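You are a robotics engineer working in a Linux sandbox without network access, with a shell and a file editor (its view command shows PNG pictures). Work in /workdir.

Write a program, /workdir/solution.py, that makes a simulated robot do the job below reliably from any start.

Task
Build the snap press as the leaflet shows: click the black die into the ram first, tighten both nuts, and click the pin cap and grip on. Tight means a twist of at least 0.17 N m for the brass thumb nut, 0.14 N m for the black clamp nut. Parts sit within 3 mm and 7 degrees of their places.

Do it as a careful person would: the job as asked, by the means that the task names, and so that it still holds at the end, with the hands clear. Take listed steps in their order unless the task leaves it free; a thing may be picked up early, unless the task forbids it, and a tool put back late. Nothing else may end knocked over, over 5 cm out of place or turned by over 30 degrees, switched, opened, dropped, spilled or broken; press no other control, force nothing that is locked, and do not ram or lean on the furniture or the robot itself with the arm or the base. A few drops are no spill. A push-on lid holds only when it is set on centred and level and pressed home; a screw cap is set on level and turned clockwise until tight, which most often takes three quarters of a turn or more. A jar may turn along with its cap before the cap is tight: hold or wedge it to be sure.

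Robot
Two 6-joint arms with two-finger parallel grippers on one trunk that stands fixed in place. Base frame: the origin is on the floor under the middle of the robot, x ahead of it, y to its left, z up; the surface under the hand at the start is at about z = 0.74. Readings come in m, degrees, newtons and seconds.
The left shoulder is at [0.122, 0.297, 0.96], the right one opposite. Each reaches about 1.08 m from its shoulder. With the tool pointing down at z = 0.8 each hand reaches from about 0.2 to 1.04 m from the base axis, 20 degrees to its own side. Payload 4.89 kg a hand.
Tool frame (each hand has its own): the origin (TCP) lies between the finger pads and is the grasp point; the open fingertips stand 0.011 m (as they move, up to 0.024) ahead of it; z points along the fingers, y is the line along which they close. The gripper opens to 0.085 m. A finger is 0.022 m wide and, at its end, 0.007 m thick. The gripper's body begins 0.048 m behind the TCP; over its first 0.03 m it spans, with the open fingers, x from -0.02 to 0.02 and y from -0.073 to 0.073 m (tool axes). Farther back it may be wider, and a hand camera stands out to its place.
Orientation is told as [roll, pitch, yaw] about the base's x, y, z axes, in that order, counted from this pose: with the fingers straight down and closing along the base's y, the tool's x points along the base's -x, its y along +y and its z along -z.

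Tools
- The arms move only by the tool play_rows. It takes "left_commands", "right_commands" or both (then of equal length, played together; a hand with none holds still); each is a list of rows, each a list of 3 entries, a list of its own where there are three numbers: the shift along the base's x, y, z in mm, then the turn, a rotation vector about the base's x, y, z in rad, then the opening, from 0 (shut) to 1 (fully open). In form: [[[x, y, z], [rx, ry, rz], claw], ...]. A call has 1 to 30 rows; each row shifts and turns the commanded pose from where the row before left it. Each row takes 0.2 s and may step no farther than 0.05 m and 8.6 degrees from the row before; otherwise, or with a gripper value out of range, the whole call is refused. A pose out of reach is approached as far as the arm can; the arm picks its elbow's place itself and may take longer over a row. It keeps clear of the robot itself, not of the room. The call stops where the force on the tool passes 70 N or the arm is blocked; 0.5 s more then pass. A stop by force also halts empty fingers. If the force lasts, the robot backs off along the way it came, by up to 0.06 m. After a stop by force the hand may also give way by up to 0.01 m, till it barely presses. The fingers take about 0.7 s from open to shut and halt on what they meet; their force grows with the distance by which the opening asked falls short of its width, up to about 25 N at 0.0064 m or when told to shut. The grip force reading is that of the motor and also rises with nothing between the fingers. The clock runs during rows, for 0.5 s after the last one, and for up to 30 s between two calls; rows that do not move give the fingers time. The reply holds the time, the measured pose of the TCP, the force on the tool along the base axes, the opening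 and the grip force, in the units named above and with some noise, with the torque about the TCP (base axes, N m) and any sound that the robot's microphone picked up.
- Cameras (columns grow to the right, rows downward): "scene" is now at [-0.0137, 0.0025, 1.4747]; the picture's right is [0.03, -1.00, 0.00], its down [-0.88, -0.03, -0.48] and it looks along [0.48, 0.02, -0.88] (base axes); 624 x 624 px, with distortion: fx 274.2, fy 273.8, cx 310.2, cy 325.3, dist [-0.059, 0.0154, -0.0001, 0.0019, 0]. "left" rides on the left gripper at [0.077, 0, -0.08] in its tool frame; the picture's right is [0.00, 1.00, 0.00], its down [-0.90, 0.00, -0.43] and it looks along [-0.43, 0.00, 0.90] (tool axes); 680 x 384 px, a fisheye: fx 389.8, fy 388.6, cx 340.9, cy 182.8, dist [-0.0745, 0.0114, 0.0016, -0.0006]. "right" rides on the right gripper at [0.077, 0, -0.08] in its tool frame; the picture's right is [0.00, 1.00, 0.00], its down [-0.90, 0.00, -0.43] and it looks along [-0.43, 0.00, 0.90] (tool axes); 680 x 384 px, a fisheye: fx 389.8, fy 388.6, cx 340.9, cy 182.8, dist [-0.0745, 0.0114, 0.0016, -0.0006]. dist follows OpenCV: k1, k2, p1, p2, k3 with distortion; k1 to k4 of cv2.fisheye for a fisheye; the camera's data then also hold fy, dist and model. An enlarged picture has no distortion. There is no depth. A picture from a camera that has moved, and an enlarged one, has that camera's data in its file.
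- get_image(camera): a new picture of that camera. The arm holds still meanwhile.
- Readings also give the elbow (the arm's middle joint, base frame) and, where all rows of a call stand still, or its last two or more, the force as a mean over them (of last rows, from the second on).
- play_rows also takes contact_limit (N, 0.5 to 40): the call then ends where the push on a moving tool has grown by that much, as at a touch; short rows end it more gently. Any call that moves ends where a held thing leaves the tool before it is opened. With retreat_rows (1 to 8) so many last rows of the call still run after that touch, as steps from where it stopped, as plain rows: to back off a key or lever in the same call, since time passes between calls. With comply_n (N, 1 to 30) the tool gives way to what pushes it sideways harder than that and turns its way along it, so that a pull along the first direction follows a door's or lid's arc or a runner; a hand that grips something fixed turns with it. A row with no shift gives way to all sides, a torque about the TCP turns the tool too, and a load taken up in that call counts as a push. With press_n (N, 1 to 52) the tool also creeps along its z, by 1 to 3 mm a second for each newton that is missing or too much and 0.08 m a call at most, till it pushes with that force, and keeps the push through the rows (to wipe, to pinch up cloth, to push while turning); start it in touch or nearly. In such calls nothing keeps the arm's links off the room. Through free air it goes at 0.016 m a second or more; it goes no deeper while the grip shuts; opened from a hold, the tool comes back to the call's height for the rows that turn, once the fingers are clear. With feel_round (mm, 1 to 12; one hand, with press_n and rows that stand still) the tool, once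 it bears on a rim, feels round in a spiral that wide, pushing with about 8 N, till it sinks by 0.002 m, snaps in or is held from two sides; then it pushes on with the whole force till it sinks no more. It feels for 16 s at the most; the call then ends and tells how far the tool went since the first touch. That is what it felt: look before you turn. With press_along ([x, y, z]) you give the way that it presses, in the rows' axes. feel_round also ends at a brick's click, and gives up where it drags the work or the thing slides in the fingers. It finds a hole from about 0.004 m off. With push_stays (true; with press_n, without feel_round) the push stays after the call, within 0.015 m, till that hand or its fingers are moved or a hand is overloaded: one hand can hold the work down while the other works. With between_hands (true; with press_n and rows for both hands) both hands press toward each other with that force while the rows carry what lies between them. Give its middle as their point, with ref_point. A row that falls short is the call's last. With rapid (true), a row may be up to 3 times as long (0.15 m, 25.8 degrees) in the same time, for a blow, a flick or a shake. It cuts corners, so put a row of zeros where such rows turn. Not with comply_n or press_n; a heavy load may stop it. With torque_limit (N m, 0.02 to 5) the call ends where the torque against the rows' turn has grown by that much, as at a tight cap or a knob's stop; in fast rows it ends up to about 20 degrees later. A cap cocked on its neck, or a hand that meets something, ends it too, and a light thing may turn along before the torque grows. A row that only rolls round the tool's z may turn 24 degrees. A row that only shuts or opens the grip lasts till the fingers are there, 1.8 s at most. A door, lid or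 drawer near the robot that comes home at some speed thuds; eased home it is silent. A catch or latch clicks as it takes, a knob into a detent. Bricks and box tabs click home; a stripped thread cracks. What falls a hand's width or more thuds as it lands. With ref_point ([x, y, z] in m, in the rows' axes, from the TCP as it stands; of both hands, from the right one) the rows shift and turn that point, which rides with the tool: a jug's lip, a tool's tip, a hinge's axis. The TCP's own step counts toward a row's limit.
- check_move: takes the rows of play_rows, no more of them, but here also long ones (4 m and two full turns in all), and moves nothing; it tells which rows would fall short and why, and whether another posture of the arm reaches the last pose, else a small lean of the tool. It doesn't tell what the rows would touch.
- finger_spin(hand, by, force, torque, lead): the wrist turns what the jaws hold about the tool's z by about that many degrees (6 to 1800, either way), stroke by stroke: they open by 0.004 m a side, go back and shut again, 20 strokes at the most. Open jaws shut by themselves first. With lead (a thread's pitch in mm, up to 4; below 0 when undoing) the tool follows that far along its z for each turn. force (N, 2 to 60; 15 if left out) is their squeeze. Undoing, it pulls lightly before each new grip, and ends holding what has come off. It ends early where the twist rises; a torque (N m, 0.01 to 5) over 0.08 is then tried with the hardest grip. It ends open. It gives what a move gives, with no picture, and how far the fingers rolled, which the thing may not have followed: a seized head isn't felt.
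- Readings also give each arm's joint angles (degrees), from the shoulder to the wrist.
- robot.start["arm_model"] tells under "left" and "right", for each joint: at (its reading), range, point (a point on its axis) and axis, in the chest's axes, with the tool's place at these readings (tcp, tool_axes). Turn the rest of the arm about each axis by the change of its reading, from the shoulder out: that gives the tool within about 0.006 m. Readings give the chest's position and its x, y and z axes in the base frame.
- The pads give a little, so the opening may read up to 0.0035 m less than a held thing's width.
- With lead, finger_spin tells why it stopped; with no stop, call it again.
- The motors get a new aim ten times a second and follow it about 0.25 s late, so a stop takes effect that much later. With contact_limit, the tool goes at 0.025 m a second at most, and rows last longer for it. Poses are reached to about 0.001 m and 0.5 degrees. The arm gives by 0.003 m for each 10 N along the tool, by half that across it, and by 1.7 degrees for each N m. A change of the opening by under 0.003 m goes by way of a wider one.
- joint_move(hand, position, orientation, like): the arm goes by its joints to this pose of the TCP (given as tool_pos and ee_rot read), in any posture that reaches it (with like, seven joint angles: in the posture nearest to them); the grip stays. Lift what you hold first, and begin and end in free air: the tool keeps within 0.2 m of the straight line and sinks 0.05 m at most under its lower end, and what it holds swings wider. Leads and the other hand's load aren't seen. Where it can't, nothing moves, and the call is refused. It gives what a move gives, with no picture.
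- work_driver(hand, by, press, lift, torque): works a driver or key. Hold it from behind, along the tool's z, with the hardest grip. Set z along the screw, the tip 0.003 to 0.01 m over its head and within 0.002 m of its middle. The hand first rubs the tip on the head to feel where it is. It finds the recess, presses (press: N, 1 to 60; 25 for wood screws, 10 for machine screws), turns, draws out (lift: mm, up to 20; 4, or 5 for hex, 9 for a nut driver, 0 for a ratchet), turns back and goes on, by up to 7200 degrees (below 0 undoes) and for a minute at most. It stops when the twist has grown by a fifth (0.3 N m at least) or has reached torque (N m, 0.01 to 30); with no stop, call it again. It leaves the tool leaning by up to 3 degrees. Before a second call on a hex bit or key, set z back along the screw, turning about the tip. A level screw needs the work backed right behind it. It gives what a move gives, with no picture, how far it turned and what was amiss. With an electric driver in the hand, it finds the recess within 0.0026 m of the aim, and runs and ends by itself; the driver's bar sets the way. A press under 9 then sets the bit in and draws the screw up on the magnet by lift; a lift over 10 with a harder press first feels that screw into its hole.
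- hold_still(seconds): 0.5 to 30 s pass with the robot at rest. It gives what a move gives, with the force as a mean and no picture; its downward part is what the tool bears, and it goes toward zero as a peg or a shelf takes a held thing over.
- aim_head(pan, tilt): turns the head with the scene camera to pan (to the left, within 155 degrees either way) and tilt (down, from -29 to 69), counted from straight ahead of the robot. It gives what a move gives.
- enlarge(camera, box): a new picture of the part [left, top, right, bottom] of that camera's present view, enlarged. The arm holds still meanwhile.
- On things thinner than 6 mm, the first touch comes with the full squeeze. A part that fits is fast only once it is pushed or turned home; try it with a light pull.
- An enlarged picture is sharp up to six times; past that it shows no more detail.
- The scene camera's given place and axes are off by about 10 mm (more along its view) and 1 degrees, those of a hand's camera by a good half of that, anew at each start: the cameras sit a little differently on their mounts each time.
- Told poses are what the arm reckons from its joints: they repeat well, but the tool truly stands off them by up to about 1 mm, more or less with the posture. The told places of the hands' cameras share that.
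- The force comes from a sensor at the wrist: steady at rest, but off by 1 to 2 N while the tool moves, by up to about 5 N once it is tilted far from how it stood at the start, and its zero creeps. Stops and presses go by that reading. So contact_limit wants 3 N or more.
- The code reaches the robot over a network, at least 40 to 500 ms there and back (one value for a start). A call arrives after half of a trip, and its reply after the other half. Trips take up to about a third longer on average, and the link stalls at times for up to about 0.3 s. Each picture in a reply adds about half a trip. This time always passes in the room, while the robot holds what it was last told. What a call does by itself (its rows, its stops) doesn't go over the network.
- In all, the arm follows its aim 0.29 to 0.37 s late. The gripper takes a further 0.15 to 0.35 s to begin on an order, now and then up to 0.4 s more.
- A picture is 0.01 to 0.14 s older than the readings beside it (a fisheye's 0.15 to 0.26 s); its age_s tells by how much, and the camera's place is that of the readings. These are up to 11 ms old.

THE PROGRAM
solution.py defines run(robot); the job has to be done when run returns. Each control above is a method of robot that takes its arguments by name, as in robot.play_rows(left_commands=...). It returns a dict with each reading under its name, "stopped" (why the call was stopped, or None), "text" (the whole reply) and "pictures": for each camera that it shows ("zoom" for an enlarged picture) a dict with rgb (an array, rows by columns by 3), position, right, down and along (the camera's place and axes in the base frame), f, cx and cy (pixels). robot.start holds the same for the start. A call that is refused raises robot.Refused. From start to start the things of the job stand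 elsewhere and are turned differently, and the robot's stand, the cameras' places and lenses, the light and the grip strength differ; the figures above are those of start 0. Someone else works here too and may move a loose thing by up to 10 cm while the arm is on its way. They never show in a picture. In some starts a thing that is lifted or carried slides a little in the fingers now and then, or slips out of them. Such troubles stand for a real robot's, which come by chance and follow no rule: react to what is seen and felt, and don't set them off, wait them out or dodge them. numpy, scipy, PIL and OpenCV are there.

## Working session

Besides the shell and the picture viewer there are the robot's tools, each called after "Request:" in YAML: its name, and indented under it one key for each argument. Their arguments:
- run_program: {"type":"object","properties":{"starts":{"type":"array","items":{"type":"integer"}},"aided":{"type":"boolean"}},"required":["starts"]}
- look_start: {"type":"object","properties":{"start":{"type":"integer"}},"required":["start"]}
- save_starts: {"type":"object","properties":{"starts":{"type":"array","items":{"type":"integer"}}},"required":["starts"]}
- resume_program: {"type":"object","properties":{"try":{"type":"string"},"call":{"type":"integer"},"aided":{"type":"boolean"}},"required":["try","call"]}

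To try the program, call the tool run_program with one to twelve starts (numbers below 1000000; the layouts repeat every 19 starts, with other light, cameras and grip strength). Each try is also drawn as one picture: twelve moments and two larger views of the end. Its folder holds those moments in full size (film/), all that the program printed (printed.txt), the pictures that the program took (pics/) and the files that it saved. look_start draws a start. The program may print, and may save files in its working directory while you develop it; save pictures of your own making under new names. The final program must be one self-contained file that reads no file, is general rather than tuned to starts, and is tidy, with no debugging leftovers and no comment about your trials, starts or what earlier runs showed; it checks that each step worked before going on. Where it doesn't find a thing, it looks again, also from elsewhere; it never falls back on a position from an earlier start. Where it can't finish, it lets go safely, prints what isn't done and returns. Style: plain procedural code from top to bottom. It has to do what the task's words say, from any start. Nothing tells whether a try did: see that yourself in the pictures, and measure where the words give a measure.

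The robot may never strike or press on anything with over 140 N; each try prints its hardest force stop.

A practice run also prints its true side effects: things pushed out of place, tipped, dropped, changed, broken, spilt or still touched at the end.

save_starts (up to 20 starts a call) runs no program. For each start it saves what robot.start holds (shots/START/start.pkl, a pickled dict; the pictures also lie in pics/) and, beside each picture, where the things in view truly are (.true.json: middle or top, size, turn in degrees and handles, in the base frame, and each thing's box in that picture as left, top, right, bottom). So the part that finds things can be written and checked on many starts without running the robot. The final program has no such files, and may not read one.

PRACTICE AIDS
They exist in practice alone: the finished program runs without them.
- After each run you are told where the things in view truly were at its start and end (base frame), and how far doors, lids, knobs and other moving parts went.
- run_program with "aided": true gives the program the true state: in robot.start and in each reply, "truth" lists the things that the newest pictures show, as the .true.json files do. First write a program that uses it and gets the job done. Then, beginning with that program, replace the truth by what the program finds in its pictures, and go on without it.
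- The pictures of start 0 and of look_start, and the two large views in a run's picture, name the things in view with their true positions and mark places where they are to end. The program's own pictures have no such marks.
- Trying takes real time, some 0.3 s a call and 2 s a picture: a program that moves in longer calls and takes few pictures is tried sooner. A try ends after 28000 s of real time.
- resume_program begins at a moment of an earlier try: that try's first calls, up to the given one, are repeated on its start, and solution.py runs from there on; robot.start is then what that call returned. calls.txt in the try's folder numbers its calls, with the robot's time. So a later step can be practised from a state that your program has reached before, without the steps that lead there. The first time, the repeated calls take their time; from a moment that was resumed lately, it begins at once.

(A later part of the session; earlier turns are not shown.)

```bash
cd /workdir && ls -la . src dev && cat build.sh && cat src/00_head.py src/10_math.py src/20_mesh.py
```

```text
.:
total 84
drwxr-xr-x  9 agent agent  4096 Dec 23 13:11 .
drwxr-xr-x 22 root  root   4096 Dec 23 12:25 ..
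drwxr-xr-x  2 agent agent  4096 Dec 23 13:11 __pycache__
-rwxr-xr-x  1 agent agent   289 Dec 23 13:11 build.sh
drwxr-xr-x  2 agent agent  4096 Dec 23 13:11 dev
-rw-r--r--  1 agent agent   524 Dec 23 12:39 mont.py
drwxr-xr-x  2 agent agent  4096 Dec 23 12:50 pics
drwxr-xr-x  9 agent agent  4096 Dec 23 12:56 runs
drwxr-xr-x 21 agent agent  4096 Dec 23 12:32 shots
-rw-r--r--  1 agent agent 35215 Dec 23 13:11 solution.py
drwxr-xr-x  2 agent agent  4096 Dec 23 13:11 src
drwxr-xr-x  3 agent agent  4096 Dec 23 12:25 start0
-rw-r--r--  1 agent agent  1317 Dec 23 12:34 tab.py

dev:
total 84
drwxr-xr-x 2 agent agent 4096 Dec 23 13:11 .
drwxr-xr-x 9 agent agent 4096 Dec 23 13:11 ..
-rw-r--r-- 1 agent agent  134 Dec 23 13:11 all.py
-rw-r--r-- 1 agent agent 2511 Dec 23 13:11 devkit.py
-rw-r--r-- 1 agent agent 3157 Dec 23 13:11 dims.py
-rw-r--r-- 1 agent agent 1415 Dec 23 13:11 gather.py
-rw-r--r-- 1 agent agent 1981 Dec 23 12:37 lib0.py
-rw-r--r-- 1 agent agent 1621 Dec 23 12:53 meas.py
-rw-r--r-- 1 agent agent  635 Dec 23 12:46 t1.py
-rw-r--r-- 1 agent agent  274 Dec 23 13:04 t10.py
-rw-r--r-- 1 agent agent  430 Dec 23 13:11 t11.py
-rw-r--r-- 1 agent agent 3433 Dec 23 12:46 t2.py
-rw-r--r-- 1 agent agent 1999 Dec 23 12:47 t3.py
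-rw-r--r-- 1 agent agent 2699 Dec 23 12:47 t4.py
-rw-r--r-- 1 agent agent  699 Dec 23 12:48 t5.py
-rw-r--r-- 1 agent agent  450 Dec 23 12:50 t6.py
-rw-r--r-- 1 agent agent 1867 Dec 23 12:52 t7.py
-rw-r--r-- 1 agent agent 4100 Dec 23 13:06 t8.py
-rw-r--r-- 1 agent agent 1388 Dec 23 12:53 t9.py
-rw-r--r-- 1 agent agent 1984 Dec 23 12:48 v0.py

src:
total 52
drwxr-xr-x 2 agent agent  4096 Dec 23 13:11 .
drwxr-xr-x 9 agent agent  4096 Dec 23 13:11 ..
-rw-r--r-- 1 agent agent   573 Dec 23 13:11 00_head.py
-rw-r--r-- 1 agent agent  1609 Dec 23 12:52 10_math.py
-rw-r--r-- 1 agent agent  3397 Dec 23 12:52 20_mesh.py
-rw-r--r-- 1 agent agent  6069 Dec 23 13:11 25_parts.py
-rw-r--r-- 1 agent agent  5193 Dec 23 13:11 30_vision.py
-rw-r--r-- 1 agent agent 14448 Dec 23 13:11 40_arm.py
#!/bin/bash
# build.sh [dev file]: with a dev file, adds the helpers and that file; without, builds the final program
cd /workdir
if [ -n "$1" ]; then cat src/*.py dev/devkit.py "$@" > solution.py; else cat src/*.py > solution.py; fi
python3 -m py_compile solution.py && wc -l solution.py
"""Builds the snap press from its leaflet with two arms.

Every part is found by fitting the edges of its model to camera pictures, gripped where the hand has room, measured
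again in the fingers, put in place by feel, and looked at before the next step begins. Lengths are in mm.
"""
import cv2
import numpy as np
from scipy.spatial import ConvexHull
from scipy.spatial.transform import Rotation

X, Y, Z = np.eye(3)
DOWN = np.diag([-1.0, 1.0, -1.0])
HANDS = ("left", "right")
SIDE = {"left": 1, "right": -1}
OTHER = {"left": "right", "right": "left"}
EDGE = 0.45
S = {}


# ---------------------------------------------------------------- poses (4 x 4, in mm)

def unit(v):
    v = np.asarray(v, float)
    return v / (np.linalg.norm(v, axis=-1, keepdims=True) + 1e-12)


def turn(axis, degrees):
    return Rotation.from_rotvec(unit(axis) * np.radians(degrees)).as_matrix()


def pose(place=(0, 0, 0), axes=None):
    T = np.eye(4)
    T[:3, 3] = place
    if axes is not None:
        T[:3, :3] = axes
    return T


def inv(T):
    return pose(-T[:3, :3].T @ T[:3, 3], T[:3, :3].T)


def apply(T, points):
    return np.asarray(points, float) @ T[:3, :3].T + T[:3, 3]


def shifted(T, by):
    return pose(T[:3, 3] + by, T[:3, :3])


def turned(T, R, about):
    return pose(about + R @ (T[:3, 3] - about), R @ T[:3, :3])


def nudged(T, step):
    """T shifted by step[:3] and turned about its own origin by the rotation vector step[3:]."""
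    return pose(T[:3, 3] + step[:3], Rotation.from_rotvec(step[3:6]).as_matrix() @ T[:3, :3])


def rotvec(R):
    return Rotation.from_matrix(R).as_rotvec()


def angle(a, b):
    return np.degrees(np.arccos(np.clip(unit(a) @ unit(b), -1, 1)))


def swing(a, b):
    """The least rotation that takes direction a to direction b."""
    axis = np.cross(unit(a), unit(b))
    if np.linalg.norm(axis) < 1e-6:
        axis = np.cross(a, X if abs(unit(a)[0]) < 0.9 else Y)
    return turn(axis, angle(a, b))


def level(degrees):
    return np.array([np.cos(np.radians(degrees)), np.sin(np.radians(degrees)), 0.0])


def heading(v):
    return np.degrees(np.arctan2(v[1], v[0]))


def wrap(degrees):
    return (degrees + 180) % 360 - 180


# ---------------------------------------------------------------- shapes

def loft(loops, T=np.eye(4), closed=True):
    """A surface through a row of loops: its triangles, and points along its edges with the normals on both sides."""
    loops = apply(T, np.array(loops, float))
    onward = np.roll(loops, -1, 1)
    a, b, c, d = loops[:-1], onward[:-1], onward[1:], loops[1:]
    normal = unit(np.cross(c - a, d - b))
    rings = (loops[1:-1], onward[1:-1], normal[:-1], normal[1:])
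    seams = (a, d, np.roll(normal, 1, 1), normal)
    start, end, n1, n2 = [np.vstack([r.reshape(-1, 3), s.reshape(-1, 3)]) for r, s in zip(rings, seams)]
    length = np.linalg.norm(end - start, axis=1)
    bend = (n1 * n2).sum(1)
    count = np.where((length > 0.05) & (bend < 0.9999), (length / 1.6 + 0.83).astype(int).clip(1), 0)
    edge = np.repeat(np.arange(len(count)), count)
    share = np.concatenate([(np.arange(n) + 0.5) / n for n in count if n])[:, None]
    tri = np.vstack([np.stack(t, 2).reshape(-1, 3, 3) for t in ((a, b, c), (a, c, d))])
    area = np.linalg.norm(np.cross(tri[:, 1] - tri[:, 0], tri[:, 2] - tri[:, 0]), axis=1)
    return dict(tri=tri[(area > 1e-6) & closed], point=start[edge] * (1 - share) + end[edge] * share,
                tangent=unit(end - start)[edge], n1=n1[edge], n2=n2[edge], sharp=(bend < 0.9)[edge])


def ring(radius, z, n=28):
    a = np.arange(n) * 2 * np.pi / n
    return np.stack([radius * np.cos(a), radius * np.sin(a), np.full(n, z)], 1)


def square(half_x, half_y, z):
    return [[half_x, -half_y, z], [half_x, half_y, z], [-half_x, half_y, z], [-half_x, -half_y, z]]


def lathe(profile, T=np.eye(4), n=28):
    return loft([ring(r, z, n) for r, z in profile], T)


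def prism(outline, z0, z1, T=np.eye(4)):
    outline = np.array(outline, float)
    middle = np.tile(outline.mean(0), (len(outline), 1))
    return loft([np.c_[o, np.full(len(o), z)] for o, z in ((middle, z0), (outline, z0), (outline, z1), (middle, z1))], T)


def box(x0, x1, y0, y1, z0, z1):
    return prism([[x1, y0], [x1, y1], [x0, y1], [x0, y0]], z0, z1)


def soft_box(x0, x1, y0, y1, z0, z1, r):
    """A box whose upright and upper edges are rounded."""
    steps = np.radians([0, 22.5, 45, 67.5, 90])
    centres = np.repeat([[x1 - r, y1 - r], [x0 + r, y1 - r], [x0 + r, y0 + r], [x1 - r, y0 + r]], 5, 0)
    around = (steps + np.radians([[0], [90], [180], [270]])).ravel()
    out = np.stack([np.cos(around), np.sin(around)], 1)
    levels = [(r, z0)] + [(r * np.cos(a), z1 - r + r * np.sin(a)) for a in steps]
    loops = [np.c_[centres + out * size, np.full(20, z)] for size, z in levels]
    return loft(loops + [np.tile([(x0 + x1) / 2, (y0 + y1) / 2, z1], (20, 1))])


def mouth(radius, place, facing):
    """The rim of a hole in a flat face: an edge to look for, with no body."""
    T = pose(np.array(place) + 0.02 * np.array(facing), swing(Z, facing))
    rim = loft([ring(radius + 0.01, 0), ring(radius, 0), ring(radius, -0.01)], T, closed=False)
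    rim["n2"] = rim["n1"]
    return rim


def join(*pieces):
    return {key: np.concatenate([p[key] for p in pieces]) for key in ("tri", "point", "tangent", "n1", "n2", "sharp")}


def placed(shape, T):
    R = T[:3, :3]
    return dict(tri=apply(T, shape["tri"]), point=apply(T, shape["point"]), tangent=shape["tangent"] @ R.T,
                n1=shape["n1"] @ R.T, n2=shape["n2"] @ R.T, sharp=shape["sharp"])
```

```bash
cd /workdir && cat src/25_parts.py src/30_vision.py
```

```text
def surface(shape, spacing):
    """Points all over a shape, about so far apart."""
    points = [shape["point"]]
    for a, b, c in shape["tri"]:
        n = int(max(np.linalg.norm(b - a), np.linalg.norm(c - a), np.linalg.norm(c - b)) / spacing) + 1
        u, v = np.tril_indices(n + 1)
        points.append(a + np.outer(u - v, b - a) / n + np.outer(v, c - a) / n)
    points = np.vstack(points)
    return points[np.unique(np.floor(points / spacing), axis=0, return_index=True)[1]]


def patch(x0, x1, z0, z1):
    """Points of a part's middle plane, y = 0, over which the two pads can bear."""
    x, z = np.meshgrid(np.linspace(x0, x1, int((x1 - x0) / 2) + 1), np.linspace(z0, z1, int(z1 - z0) + 1))
    return np.stack([x.ravel(), 0 * x.ravel(), z.ravel()], 1)


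def part(shape, colour, centre, holds, spins=False):
    """holds: (width, patch) for each place where the part can be gripped; spins: it is round about its z."""
    cloud = surface(shape, 3.0)
    return dict(shape=shape, colour=colour, centre=np.array(centre, float), holds=holds, spins=spins, cloud=cloud,
                low=cloud.min(0), high=cloud.max(0), size=np.linalg.norm(cloud - centre, axis=1).max())


def turned_part(profile, colour, centre, holds, *marks):
    holds = [(width, patch(0, 0, z0, z1)) for width, z0, z1 in holds]
    return part(join(lathe(profile), *marks), colour, [0, 0, centre], holds, spins=True)


def cradle(x, y, gap, bed, top):
    return join(box(x - gap - 4.2, x + gap + 4.2, y - 5, y + 5, 0, bed), box(x + gap, x + gap + 4.2, y - 5, y + 5, bed, top),
                box(x - gap - 4.2, x - gap, y - 5, y + 5, bed, top))


# The press's own axes: from the middle of the frame's foot, x towards the column, y to the left, z up.
UPRIGHT = pose(axes=turn(X, 90))
CHEEK = [[38 + 13 * np.cos(a), 81 + 13 * np.sin(a)] for a in np.linspace(0, np.pi, 13)] + [[25, 35], [51, 35]]
RAM = [(0, 0), (12.1, 0), (13, 0.9), (13, 10), (8, 10), (8, 70.6), (7, 72)]
FRAME = join(soft_box(-85, 85, -60, 60, 0, 15, 3), soft_box(30, 70, -20, 20, 14, 75, 3),
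             lathe([(18, 14), (18, 15), (16, 30), (6.4, 30), (5.4, 29), (5.4, 16), (0, 16)], pose([-50, 0, 0])),
             lathe([(2.95, 14), (2.95, 26), (2, 28), (0, 28)], pose([-7, 42, 0]), 16),
             lathe([(2.95, 14), (2.95, 30), (2, 32), (0, 32)], pose([-7, -42, 0]), 16),
             loft([square(*s) for s in ((11, 11, 74), (11, 11, 75), (11, 11, 105), (9, 9, 109), (0, 0, 109))], pose([50, 0, 0])),
             lathe([(4, 108), (4, 120), (3, 121), (0, 121)], pose([50, 0, 0]), 16))
BOARD = box(-170, 110, -430, 430, -9, 0)
FITTINGS = join(box(-125, -95, 134, 230, 0, 14), mouth(4.6, [-110, 214.6, 14], Z), mouth(5.8, [-110, 149.4, 14], Z),
                cradle(-30, -185, 4.6, 14, 19), cradle(-30, -222, 10.6, 8, 19),
                cradle(70, -135, 6.7, 14, 21), cradle(70, -215, 6.7, 14, 21))
GRID_X = np.array([-155.1, -105.1, -55.1, -5.1, 45.0, 95.5])
GRID_Y = np.array([-400.9, -350.2, -299.7, -249.7, -200.5, -150.1, -99.8, -49.5, -0.3,
                   49.9, 100.1, 150.5, 199.3, 249.8, 300.2, 350.8, 400.1]) - 0.4
PARTS = {
    "black die": turned_part([(0, 0), (2.8, 0), (3.7, 1), (3.7, 9), (7.5, 9), (7.5, 23.5), (6, 25), (0, 25)],
                             "black", 15.5, [(15, 9, 23.5)]),
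    "ram": turned_part(RAM + [(5, 72), (4, 71), (4, 62), (0, 62)], "steel", 29, [(26, 1, 10), (16, 10, 70)]),
    "ram with die": turned_part(RAM + [(7.5, 72), (7.5, 86.5), (6, 88), (0, 88)], "steel", 37, [(26, 1, 10), (16, 10, 70)]),
    "brass die": turned_part([(0, 0), (4.1, 0), (5.1, 1), (5.1, 12), (11, 12), (11, 23), (10, 24), (0, 24)],
                             "brass", 15.9, [(22, 12, 23)], mouth(7.5, [0, 0, 24], Z), mouth(5.5, [0, 0, 24], Z)),
    "edge guide": part(join(box(-19, 19, -55, 55, 0, 4.7), box(-23.6, -19, -22, 22, 0, 28),
                            *[mouth(3.6, [0, y, z], up) for y in (-42, 42) for z, up in ((4.7, Z), (0, -Z))]),
                       "steel", [-4.8, 0, 5], [(44, patch(-23.3, -19.3, 6, 28))]),
    "thumb nut": turned_part([(3.35, 0), (7.5, 0), (7.5, 6), (11.85, 6), (11.85, 16), (10.85, 17), (3.35, 17), (3.35, 0)],
                             "brass", 10.1, [(24, 6, 16)]),
    "head": part(join(lathe([(8.4, 0), (17, 0), (17, 35), (9.4, 35), (8.4, 34), (8.4, 0)]), soft_box(9, 83, -13.6, 13.6, 0, 35, 2),
                      loft([square(*s) for s in ((11.5, 11.5, 0), (20, 20, 0), (20, 20, 35), (11.5, 11.5, 35), (11.5, 11.5, 0))],
                           pose([100, 0, 0])),
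                      prism(CHEEK, 6.6, 13.6, UPRIGHT), prism(CHEEK, -13.6, -6.6, UPRIGHT),
                      *[mouth(5.3, [38, side * y, 81], side * way) for side in (-1, 1) for y, way in ((13.6, Y), (6.6, -Y))]),
                 "blue", [51, 0, 23], [(27.2, patch(26, 50, 50, 90))]),
    "clamp nut": turned_part([(4.4, 0), (12, 0), (12, 5), (15.8, 5), (15.8, 16), (14.8, 17), (4.4, 17), (4.4, 0)],
                             "black", 9.5, [(32, 5, 16)]),
    "spring": turned_part([(9.5, 0.6), (11.7, 0.6), (11.7, 26.8), (9.5, 26.8), (9.5, 0.6)], "steel", 13.7, [(23.4, 1, 26)]),
    "lever": part(join(prism([[-11, -3.8], [-6.8, -8], [124, -8], [124, 8], [-6.8, 8], [-11, 3.8]], -6, 6, UPRIGHT),
                       lathe([(5, 123), (5, 153), (4, 155), (0, 155)], pose(axes=swing(Z, X)), 20),
                       mouth(5.2, [0, 6, 0], Y), mouth(5.2, [0, -6, 0], -Y)),
                  "steel", [65, 0, 0], [(12, patch(50, 122, -8, 8))]),
    "pin": turned_part([(0, 0), (2.3, 0), (4, 3), (4, 38), (10, 38), (10, 53), (9, 54), (0, 54)],
                       "steel", 38.6, [(20, 38, 53), (8, 3, 38)]),
    "cap": turned_part([(0, 11), (4.2, 11), (4.2, 1), (5.2, 0), (10, 0), (10, 15), (8, 17), (0, 17)], "yellow", 8.8, [(20, 0, 15)]),
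    "grip": turned_part([(0, 30), (5.2, 30), (5.2, 1), (6.2, 0), (12, 0), (12, 58), (10, 60), (0, 60)], "red", 31, [(24, 0, 58)]),
}
CRADLED = {"lever": pose([70, -110, 22], turn(Z, -90)), "pin": pose([-30, -176, 18], swing(Z, -Y))}
LEAFLET = prism([[0, 0], [193, 0], [97, 265]], -210, 210, UPRIGHT)


# ---------------------------------------------------------------- cameras and edges

def project(view, points):
    q = (np.asarray(points, float) - view["T"][:3, 3]) @ view["T"][:3, :3]
    depth = np.maximum(q[..., 2], 1e-3)
    x, y = q[..., 0] / depth, q[..., 1] / depth
    k = view["dist"]
    if view["model"] == "fisheye":
        r = np.hypot(x, y) + 1e-12
        t = np.arctan(r)
        s = t * (1 + k[0] * t ** 2 + k[1] * t ** 4 + k[2] * t ** 6 + k[3] * t ** 8) / r
        x, y = x * s, y * s
    elif view["model"] == "radial":
        r2 = np.minimum(x * x + y * y, 4)
        s = 1 + k[0] * r2 + k[1] * r2 ** 2 + k[4] * r2 ** 3
        x, y = x * s + 2 * k[2] * x * y + k[3] * (r2 + 2 * x * x), y * s + k[2] * (r2 + 2 * y * y) + 2 * k[3] * x * y
    uv = np.stack([view["f"] * x + view["cx"], view["fy"] * y + view["cy"]], -1)
    return np.where(q[..., 2:] > 1, uv, -1e4).clip(-1e4, 1e4)


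def rays(view, uv):
    """Unit directions in the base frame through pixels of an enlarged picture."""
    uv = np.asarray(uv, float)
    x, y = (uv[..., 0] - view["cx"]) / view["f"], (uv[..., 1] - view["cy"]) / view["fy"]
    return unit(np.stack([x, y, np.ones_like(x)], -1) @ view["T"][:3, :3].T)


def inside(view, uv, margin=0):
    h, w = view["rgb"].shape[:2]
    return (uv[..., 0] >= margin) & (uv[..., 0] <= w - 1 - margin) & (uv[..., 1] >= margin) & (uv[..., 1] <= h - 1 - margin)


def sample(image, uv):
    uv = uv.astype(np.float32)
    return cv2.remap(image, uv[..., 0], uv[..., 1], cv2.INTER_LINEAR, borderMode=cv2.BORDER_REPLICATE)


def hidden(points, eye, tri):
    """Which of the points lie behind any of the triangles, seen from the eye."""
    a, b, c = tri[:, 0] - eye, tri[:, 1] - eye, tri[:, 2] - eye
    normal = np.cross(b - a, c - a)
    reach = (normal * a).sum(1)
    front = reach < 0
    a, b, c, normal, reach = a[front], b[front], c[front], normal[front], reach[front]
    far = np.linalg.norm(points - eye, axis=1)
    ray = (points - eye) / far[:, None]
    hit = (ray @ np.cross(a, b).T < 0) & (ray @ np.cross(b, c).T < 0) & (ray @ np.cross(c, a).T < 0)
    return (hit & ((ray @ normal.T) * (far[:, None] - 0.7) < reach)).any(1)


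def outline(shape, T, view, screens=None, most=260):
    """Indices of the shape's edge points that show in the view; screens are triangles of things in the way."""
    eye = apply(inv(T), view["T"][:3, 3])
    ray = unit(eye - shape["point"])
    f1, f2 = (ray * shape["n1"]).sum(1), (ray * shape["n2"]).sum(1)
    index = np.flatnonzero(((f1 > 0) != (f2 > 0)) | (shape["sharp"] & (f1 > 0.02)))
    index = index[np.abs((ray[index] * shape["tangent"][index]).sum(1)) < 0.97]
    index = index[inside(view, project(view, apply(T, shape["point"][index])), 4)]
    if len(index) > most:
        index = index[np.linspace(0, len(index) - 1, most).astype(int)]
    index = index[~hidden(shape["point"][index], eye, shape["tri"])]
    if screens is not None and len(screens):
        index = index[~hidden(apply(T, shape["point"][index]), view["T"][:3, 3], screens)]
    return index


def across(shape, T, view, index):
    """Where edge points fall in the view, the direction across the edge there, and the pixels to a mm."""
    points = apply(T, shape["point"][index])
    uv = project(view, points)
    along = unit(project(view, points + 0.1 * shape["tangent"][index] @ T[:3, :3].T) - uv)
    return uv, along[:, ::-1] * [-1, 1], view["f"] / np.linalg.norm(T[:3, 3] - view["T"][:3, 3])


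def softened(view, halvings):
    """The view's picture, evened in contrast, blurred and halved so many times."""
    levels = view["soft"]
    if not levels:
        levels.append(cv2.GaussianBlur(np.sqrt(view["rgb"].astype(np.float32) + 8), (0, 0), 0.9))
    while len(levels) <= halvings:
        levels.append(cv2.pyrDown(levels[-1]))
    return levels[halvings]


def edginess(view, uv, normal, offsets, blur):
    """How strong an edge of the right direction is, at the offsets across each point."""
    halvings = int(np.clip(np.log2(max(blur, 1) * 1.33), 0, 3))
    at = (uv[:, None] + offsets[None, :, None] * normal[:, None]) / 2 ** halvings
    tangent = normal[:, ::-1] * [-1, 1]
    a, b, c, d = (sample(softened(view, halvings), at + 0.8 * (i * normal + j * tangent)[:, None]) for i in (1, -1) for j in (1, -1))
    return 0.8 * np.maximum(np.linalg.norm(a + b - c - d, axis=2) - np.linalg.norm(a - b + c - d, axis=2), 0)


def match(view, uv, normal, reach):
    """For each point the best edge within about reach pixels across it: its offset and a weight."""
    step = max(0.5, reach / 10)
    offsets = np.arange(-int(1.5 * reach / step + 2), int(1.5 * reach / step + 2) + 1) * step
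    e = edginess(view, uv, normal, offsets, reach / 6)
    mid = e[:, 1:-1]
    worth = ((mid > e[:, :-2]) & (mid >= e[:, 2:])) * mid ** 2 / (mid ** 2 + EDGE ** 2)
    best = (worth * np.sqrt(np.sqrt(mid)) * np.exp(-0.8 * (offsets[1:-1] / reach) ** 2)).argmax(1)
    rows = np.arange(len(uv))
    low, top, high = e[rows, best], e[rows, best + 1], e[rows, best + 2]
    fine = np.clip(0.5 * (low - high) / np.minimum(low - 2 * top + high, -1e-6), -0.5, 0.5)
    return offsets[best + 1] + fine * step, worth[rows, best]
```

```bash
cd /workdir && cat src/40_arm.py dev/devkit.py dev/gather.py dev/all.py
```

```text
# ---------------------------------------------------------------- the arms and the room they need

def arm_sizes(model, chest):
    point, axis = np.array(model["point"]) * 1000, np.array(model["axis"])
    span = lambda i, j: np.linalg.norm(np.cross(point[j] - point[i], axis[1]))
    return dict(base=point[0] + chest, aside=abs((point[5] - point[0]) @ axis[1]), upper=span(1, 3), fore=span(3, 4),
                wrist=np.linalg.norm(point[6] - point[5] - axis[6] * ((point[6] - point[5]) @ axis[6])),
                tool=abs((np.array(model["tcp"]) * 1000 - point[5]) @ axis[6]))


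def posture(hand, T):
    """For tool poses (..., 4, 4): how many degrees the joints have to spare, the last joint's angle, and balls along the arm."""
    arm, mirror = S["arm"][hand], np.array([1, -SIDE[hand], 1])
    x, z = T[..., :3, 0] * mirror, T[..., :3, 2] * mirror
    w = (T[..., :3, 3] - arm["base"]) * mirror - arm["tool"] * z
    far = np.hypot(w[..., 0], w[..., 1])
    pan = np.arctan2(w[..., 1], w[..., 0]) - np.arcsin(np.minimum(arm["aside"] / far, 1))
    out = np.stack([np.cos(pan), np.sin(pan), 0 * pan], -1)
    n = np.cross(Z, out)
    a = unit(np.cross(n, z))
    w1 = w + arm["wrist"] * a - arm["aside"] * n
    reach = np.linalg.norm(w1, axis=-1)
    elbow = np.arccos(np.clip((reach ** 2 - arm["upper"] ** 2 - arm["fore"] ** 2) / (2 * arm["upper"] * arm["fore"]), -1, 1))
    lift = np.arctan2((w1 * out).sum(-1), w1[..., 2]) - np.arctan2(arm["fore"] * np.sin(elbow), arm["upper"] + arm["fore"] * np.cos(elbow))
    last = np.degrees(np.arctan2((np.cross(a, x) * z).sum(-1), (a * x).sum(-1)))
    spare = np.min([np.degrees(elbow) - 16, 160 - np.degrees(elbow), 172 - abs(last), 70 - abs(np.degrees(np.arcsin((z * n).sum(-1)))),
                    (far - arm["aside"] - 25) / 2, np.degrees(lift) + 60], axis=0)
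    bend = arm["upper"] * (np.sin(lift)[..., None] * out + np.cos(lift)[..., None] * Z)
    balls = np.stack([w + 55 * z, w, w + 50 * a, w + 100 * a, w1 + 65 * n, w1, 0.85 * w1 + 0.15 * bend, 0.7 * w1 + 0.3 * bend], -2)
    balls = balls * mirror + arm["base"]
    trunk = np.hypot(balls[..., 0], balls[..., 1]).min(-1) - 135
    return np.minimum(spare, trunk / 2), last, balls


def tip(opening):
    """How far the fingertips stand ahead of the TCP."""
    return np.sqrt(57.15 ** 2 - (opening / 2 - 5.1) ** 2) - 32.6


def gripper(opening):
    """Boxes (low, high corners) round the half of the gripper with y > 0; the first one is the pad."""
    g, t = opening / 2, tip(opening)
    return np.array([[[-11, g, t - 37.5], [11, g + 7, t]], [[-9.5, g, t - 34], [9.5, g + 14, t - 6]],
                     [[-14, g, t - 42], [14, g + 17, t - 33]], [[-17, g, t - 56], [17, min(g + 39, 77), t - 41]],
                     [[-20, min(g, 12), -50], [20, min(g + 48, 77), t - 55]], [[-20, 0, -96], [20, min(g + 58, 75), -48]],
                     [[-38, 0, -150], [38, 38, -100]], [[-57, 0, -122], [-28, 18, -80]], [[38, 0, -130], [64, 10, -108]],
                     [[60, 0, -118], [101, 22, -81]]])


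def corners(low, high):
    return np.stack([np.where([i & 1, i & 2, i & 4], high, low) for i in range(8)], -2).reshape(-1, 3)


def box_gap(points, low, high):
    """The least distance from any of the points to any of the boxes."""
    if not len(points):
        return 99.0
    gap = np.maximum(np.maximum(low[:, None] - points, points - high[:, None]), 0)
    return np.sqrt(np.einsum("bpi,bpi->bp", gap, gap).min())


def floor(points):
    """The height of the board, or of the table beside it, under the points."""
    local = apply(inv(S["press"]), points)
    return S["press"][2, 3] - 9.0 * ((abs(local[..., 0] + 30) > 141) | (abs(local[..., 1]) > 431))


def headroom(T, opening):
    """How far the gripper's lowest corner is above the board or table, for tool poses (..., 4, 4)."""
    boxes = gripper(opening)
    points = corners(boxes[:, 0], boxes[:, 1])
    points = np.vstack([points, points * [1, -1, 1]]) @ np.swapaxes(T[..., :3, :3], -1, -2) + T[..., None, :3, 3]
    return (points[..., 2] - floor(points)).min(-1)


def obstacles(*but):
    """Points on everything that stands on the table, but for the named parts."""
    clouds = [apply(S["press"], S["fixed"]), S["leaflet"]] + S["strays"]
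    return np.vstack(clouds + [apply(T, PARTS[name]["cloud"]) for name, T in S["at"].items() if name not in but])


def clearance(hand, T, opening, cloud, load=None):
    """The least gap between the cloud and the gripper, the wrist and a load given as (part's name, its pose in the tool)."""
    local = apply(inv(T), cloud)
    local = local[(np.abs(local - [20, 0, -55]) < [115, 110, 130]).all(1)]
    local[:, 1] = np.abs(local[:, 1])
    boxes = gripper(opening)
    gap = box_gap(local, boxes[:, 0], boxes[:, 1])
    balls = posture(hand, T)[2]
    tall = cloud[cloud[:, 2] > balls[:, 2].min() - 95][::3]
    gap = min(gap, box_gap(tall, balls, balls) - 62 if len(tall) else 99, balls[:, 2].min() - S["press"][2, 3] - 62)
    if load:
        shape, P = PARTS[load[0]], T @ load[1]
        lowest = apply(P, corners(shape["low"], shape["high"]))[:, 2].min() - S["press"][2, 3]
        gap = min(gap, lowest, box_gap(apply(inv(P), cloud), shape["low"][None], shape["high"][None]))
    return gap


# ---------------------------------------------------------------- moving

def order(name, **arguments):
    reply = getattr(S["robot"], name)(**arguments)
    if "left_tool_pos" in reply:
        S["reading"] = reply
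    return reply


def tool(hand):
    roll_pitch_yaw = Rotation.from_euler("xyz", S["reading"][hand + "_ee_rot"], degrees=True)
    return pose(np.array(S["reading"][hand + "_tool_pos"]) * 1000, roll_pitch_yaw.as_matrix() @ DOWN)


def opening_of(hand):
    return S["reading"][hand + "_opening"] * 1000


def force_on(hand):
    return np.array(S["reading"].get(hand + "_mean force", S["reading"][hand + "_ft_force"]), float)


def rows_along(hand, path, stride=np.inf, twist=np.inf):
    rows, last = [], S["aim"][hand]
    for T in path:
        shift, spin = T[:3, 3] - last[:3, 3], rotvec(T[:3, :3] @ last[:3, :3].T)
        n = int(max(np.linalg.norm(shift) / stride, np.degrees(np.linalg.norm(spin)) / twist)) + 1
        rows += [[(shift / n).tolist(), (spin / n).tolist(), S["claw"][hand] / 85]] * n
        last = T
    return rows


def play(hand, path, stride=45, twist=8.4, **options):
    """Moves the tool through the poses; returns the last reply."""
    rows = rows_along(hand, path, stride, twist)
    for i in range(0, len(rows), 30):
        reply = order("play_rows", **{hand + "_commands": rows[i:i + 30]}, **options)
        if reply["stopped"]:
            break
    S["aim"][hand] = path[-1]
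    off = inv(path[-1]) @ tool(hand)
    if reply["stopped"] or "press_n" in options or np.linalg.norm(off[:3, 3]) > 4 or np.linalg.norm(rotvec(off[:3, :3])) > 0.03:
        S["aim"][hand] = tool(hand)
    return reply


def set_claw(hand, opening):
    S["claw"][hand] = float(np.clip(opening, 0, 85))
    return play(hand, [S["aim"][hand]])


def settle(hand, goal):
    """Brings the measured pose of the tool to the goal, from close by."""
    for _ in range(3):
        now = tool(hand)
        step = np.r_[goal[:3, 3] - now[:3, 3], rotvec(goal[:3, :3] @ now[:3, :3].T)]
        if np.linalg.norm(step[:3]) < 0.35 and np.linalg.norm(step[3:]) < 0.005:
            break
        play(hand, [nudged(S["aim"][hand], step)] * 2, stride=12, twist=4)


def between(hand, A, B, long_way, bowed):
    """Poses from A to B, with the tool's lean and its turn about the vertical changing evenly."""
    lean = [rotvec(swing(-Z, T[:3, 2])) for T in (A, B)]
    yaw = [heading(-Rotation.from_rotvec(-v).apply(T[:3, 0])) for v, T in zip(lean, (A, B))]
    sweep = wrap(yaw[1] - yaw[0])
    sweep -= 360 * np.sign(sweep) * long_way
    base = S["arm"][hand]["base"]
    a, b = A[:3, 3] - base, B[:3, 3] - base
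    n = int(max(np.linalg.norm(b - a) / 30, abs(sweep) / 16, np.degrees(np.linalg.norm(lean[1] - lean[0])) / 8)) + 1
    path = []
    for s in np.arange(1, n + 1) / n:
        place = a + s * (b - a)
        if bowed:
            far = (1 - s) * np.hypot(*a[:2]) + s * np.hypot(*b[:2])
            place = far * level(heading(a) + s * wrap(heading(b) - heading(a))) + place[2] * Z
        path.append(pose(base + place, Rotation.from_rotvec(lean[0] + s * (lean[1] - lean[0])).as_matrix() @ turn(Z, yaw[0] + s * sweep) @ DOWN))
    return path


def reachable(hand, path):
    """Asks the robot whether the arm gets along the path without meeting the robot itself."""
    kept = [path[i] for i in np.unique(np.linspace(len(path) - 1, 0, min(len(path), 24)).astype(int))]
    try:
        return "fall short" not in order("check_move", **{hand + "_commands": rows_along(hand, kept)})["text"]
    except S["robot"].Refused:
        return False


def routes(hand, goal, cloud):
    """Clear ways from here to the goal, the lowest first: up, across and down."""
    start, load = S["aim"][hand], S["held"][hand]
    opening = max(S["claw"][hand], opening_of(hand))
    for height in np.arange(max(start[2, 3], goal[2, 3]), S["press"][2, 3] + 420, 22):
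        A, B = shifted(start, (height - start[2, 3]) * Z), shifted(goal, (height - goal[2, 3]) * Z)
        up = [shifted(start, h * Z) for h in np.arange(height - start[2, 3], 0.01, -30)[::-1]]
        down = [shifted(goal, h * Z) for h in np.arange(0, height - goal[2, 3] - 0.01, 30)[::-1]]
        margin = 14 if up or down else min(14, clearance(hand, A, opening, cloud, load) - 1, clearance(hand, B, opening, cloud, load) - 1)
        for long_way, bowed in ((0, 0), (1, 0), (0, 1), (1, 1)):
            over = between(hand, A, B, long_way, bowed)
            spare, last, _ = posture(hand, np.array([start] + up + over + down))
            if spare[1:].min() < min(-2, spare[0] - 1) or np.abs(np.diff(last)).max() > 90:
                continue
            if all(clearance(hand, T, opening, cloud, load) >= max(margin, 3) for T in [A] + over) \
                    and all(clearance(hand, T, opening, cloud) > 0.5 for T in up + down):
                yield up + [A] * bool(up) + over + [B] * bool(down) + down
                break


def travel(hand, goal, *but):
    """Takes the hand to the goal, clear of everything but the named parts; False if there is no way."""
    load = S["held"][hand]
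    cloud = obstacles(*but, *(load[:1] if load else ()))
    for _, path in zip(range(3), routes(hand, goal, cloud)):
        if reachable(hand, path):
            reply = play(hand, path + [goal], stride=32 if load else 45)
            if reply["stopped"] or np.linalg.norm(tool(hand)[:3, 3] - goal[:3, 3]) > 6:
                raise RuntimeError(f"the {hand} hand stopped on its way: {reply['stopped']}")
            return True
    return False


def waiting_pose(hand, aside=430):
    return pose([440, SIDE[hand] * aside, S["press"][2, 3] + 340], DOWN)


def go(hand, goal, *but):
    """As travel, if need be by way of the hand's waiting place; it fails where there is no way."""
    if not travel(hand, goal, *but) and not (travel(hand, waiting_pose(hand, 300), *but) and travel(hand, goal, *but)):
        raise RuntimeError(f"the {hand} hand finds no clear way")


def park(hand):
    """Takes a hand out of the way of the other one and of the scene camera."""
    goal = waiting_pose(hand, 470 + max(0, SIDE[hand] * S["press"][1, 3]))
    if np.linalg.norm(tool(hand)[:3, 3] - goal[:3, 3]) > 20:
        go(hand, goal)


# ---------------------------------------------------------------- taking pictures

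def told_pose(picture):
    u, _, v = np.linalg.svd(np.array([picture["right"], picture["down"], picture["along"]], float).T)
    return pose(np.array(picture["position"], float) * 1000, u @ v)


def view_of(camera, picture):
    """A picture with its camera's corrected pose and, for a hand's camera, the pose of the tool."""
    told = told_pose(picture)
    view = dict(camera=camera, rgb=picture["rgb"], told=told, T=told @ S["fix"][camera], soft=[], model=picture.get("model"),
                dist=picture.get("dist"), f=picture["f"], fy=picture.get("fy", picture["f"]), cx=picture["cx"] - 0.5, cy=picture["cy"] - 0.5)
    if camera in HANDS:
        view["tool"] = told @ inv(S["mount"][camera])
    return view


def whole_view(camera):
    S["lens"][camera] = view_of(camera, order("get_image", camera=camera)["pictures"][camera])
    return dict(S["lens"][camera], soft=[])


def lens_at(camera, T=None):
    """The camera's whole view, without a new picture, as it is now or with the tool at T."""
    told = S["lens"][camera]["told"] if camera == "scene" else (tool(camera) if T is None else T) @ S["mount"][camera]
    return dict(S["lens"][camera], T=told @ S["fix"][camera])


def close_view(camera, points, margin=8):
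    """An enlarged picture that takes in the points."""
    lens = lens_at(camera)
    h, w = lens["rgb"].shape[:2]
    uv = project(lens, points).clip(0, [w, h])
    half = np.clip(np.ptp(uv, axis=0).max() / 2 + margin, w / 12, h / 2)
    u, v = ((uv.min(0) + uv.max(0)) / 2).clip(half, [w - half, h - half])
    reply = order("enlarge", camera=camera, box=[int(u - half), int(v - half), int(u - half) + int(2 * half), int(v - half) + int(2 * half)])
    return view_of(camera, reply["pictures"]["zoom"])


def viewpoint(hand, target, distance, yaw, slant):
    """The tool pose from which its camera looks at the target, heading yaw, slant degrees off the vertical."""
    mount = S["mount"][hand]
    R = turn(Z, yaw) @ turn(Y, angle(mount[:3, 2], Z) - slant) @ DOWN
    return pose(target - R @ (mount[:3, 3] + distance * mount[:3, 2]), R)


def begin(robot):
    start = robot.start
    S.clear()
    S.update(robot=robot, reading=start, at={}, strays=[], leaflet=np.zeros((0, 3)), held=dict.fromkeys(HANDS),
             fix={camera: np.eye(4) for camera in HANDS + ("scene",)})
    S["aim"] = {hand: tool(hand) for hand in HANDS}
    S["claw"] = {hand: min(opening_of(hand), 85) for hand in HANDS}
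    S["arm"] = {hand: arm_sizes(start["arm_model"][hand], np.array(start["chest position"]) * 1000) for hand in HANDS}
    S["mount"] = {hand: inv(tool(hand)) @ told_pose(start["pictures"][hand]) for hand in HANDS}
    S["lens"] = {camera: view_of(camera, picture) for camera, picture in start["pictures"].items()}
    rim = BOARD["point"][BOARD["point"][:, 2] > -0.1][::2]
    S["fixed"] = np.vstack([surface(FRAME, 3.5), surface(FITTINGS, 3.0), rim])



# ======================= development helpers
import pickle, time, os
from PIL import Image
np.set_printoptions(precision=2, suppress=True, linewidth=200)
TRUE={"brass die":"brass die","edge guide":"edge guide","head":"press head","spring":"return spring","ram":"ram","lever":"press lever","pin":"pivot pin","thumb nut":"brass thumb nut","clamp nut":"black clamp nut","black die":"black die","grip":"lever grip","cap":"pin cap"}
def keep(name,view):
    pickle.dump({k:v for k,v in view.items() if k not in('soft','rgb')},open(name+'.pkl','wb')); Image.fromarray(view['rgb']).save(name+'.png',compress_level=1); return view
def loadv(name):
    v=pickle.load(open(name+'.pkl','rb')); v['rgb']=np.array(Image.open(name+'.png').convert('RGB')); v['soft']=[]; return v
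def dump(name): pickle.dump({k:v for k,v in S.items() if k!='robot'},open(name+'.state','wb'))
def truth_world(truth):
    T={t['name']:t for t in truth}
    S['press']=pose(np.array(T['press frame']['centre'])*1000*[1,1,0]+[0,0,749.3])
    t=T['snap press leaflet']; S['leaflet']=apply(pose(np.array(t['centre'])*1000*[1,1,0]+[0,0,740],turn(Z,t['yaw']+90))@pose([-96.5,0,0]),surface(LEAFLET,14))
    return T
def draw(view,items,size=480,crop=None,rot=True):
    im=view['rgb'].copy(); uvs=[]
    for shape,T,*sc in items:
        i=outline(shape,T,view,sc[0] if sc else None,most=700); uvs.append(project(view,apply(T,shape['point'][i])))
    lo=np.zeros(2); w=max(im.shape)
    if crop and uvs and len(uvs[0]): uv=uvs[0]; c=(uv.max(0)+uv.min(0))/2; w=np.ptp(uv,axis=0).max()*crop+10; lo=c-w/2
    k=size/w
    if k<0.7: im=cv2.GaussianBlur(im,(0,0),0.4/k)
    im=cv2.warpAffine(im,np.array([[k,0,-lo[0]*k],[0,k,-lo[1]*k]]),(size,size if crop else int(im.shape[0]*k)),flags=cv2.INTER_CUBIC)
    for uv,col in zip(uvs,[(255,0,255),(0,255,255),(255,128,0)]*9):
        for u in (uv-lo)*k: cv2.circle(im,(int(u[0]*16),int(u[1]*16)),10,col,-1,cv2.LINE_AA,4)
    return np.ascontiguousarray(im[::-1,::-1] if rot and view['camera']!='scene' else im)
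def label(im,text):
    for k,t in enumerate(text.split('\n')):
        cv2.putText(im,t,(3,13+14*k),0,0.42,(0,0,0),3); cv2.putText(im,t,(3,13+14*k),0,0.42,(255,255,255),1)
    return im
def tile(ims,cols,name='pics/a.png'):
    h=max(i.shape[0] for i in ims); w=max(i.shape[1] for i in ims); rows=-(-len(ims)//cols)
    W=np.zeros((h*rows,w*cols,3),np.uint8)
    for k,i in enumerate(ims): W[h*(k//cols):h*(k//cols)+i.shape[0],w*(k%cols):w*(k%cols)+i.shape[1]]=i
    Image.fromarray(W).save(name)
def run(robot):
    begin(robot); T=truth_world(robot.start['truth']); P=S['press']
    S['strays']=[np.array(t['centre'])*1000+corners(-np.ones(3),np.ones(3))*max(t['size'])*400 for n,t in T.items() if n in TRUE.values()]
    pickle.dump(robot.start['truth'],open('truth.pkl','wb'))
    for h in HANDS: park(h)
    c=apply(P,[0,0,0])-S['lens']['scene']['T'][:3,3]
    order('aim_head',pan=float(heading(c)),tilt=float(90-angle(c,-Z)))
    keep('scene',whole_view('scene'))
    for i,x in enumerate((-125,150)):
        for j,y in enumerate((405,135,-135,-405)):
            keep(f'tile{i}{j}',close_view('scene',apply(P,corners([x-140,y-140,0],[x+140,y+140,40])),2))
    for h in HANDS:
        sg=SIDE[h]; set_claw(h,45)
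        for k,(y,yaw,slant,d) in enumerate([(250,0,8,400),(80,-80*sg,25,340),(60,0,45,330),(80,80*sg,22,340)]):
            g=viewpoint(h,apply(P,[-30,sg*y,0]),d,yaw,slant)
            if not travel(h,g): print('no way',h,k,posture(h,g)[0]); continue
            keep(f'{h}{k}',whole_view(h))
            if k==0:
                keep(f'{h}z',close_view(h,apply(tool(h),corners([-11,-32,0],[11,32,25]))))
                keep(f'{h}z2',close_view(h,apply(P,corners([-150,sg*y-130,0],[90,sg*y+130,0]))))
                keep(f'{h}z3',close_view(h,apply(P,corners([-140,sg*y-60,0],[-50,sg*y+30,0]))))
                pickle.dump(opening_of(h),open(h+'.op','wb'))
        park(h)
    dump('end')
import glob as _g
for _f in sorted(_g.glob('/workdir/src/*.py'))+['/workdir/dev/devkit.py']: exec(compile(open(_f).read(),_f,'exec'))
```

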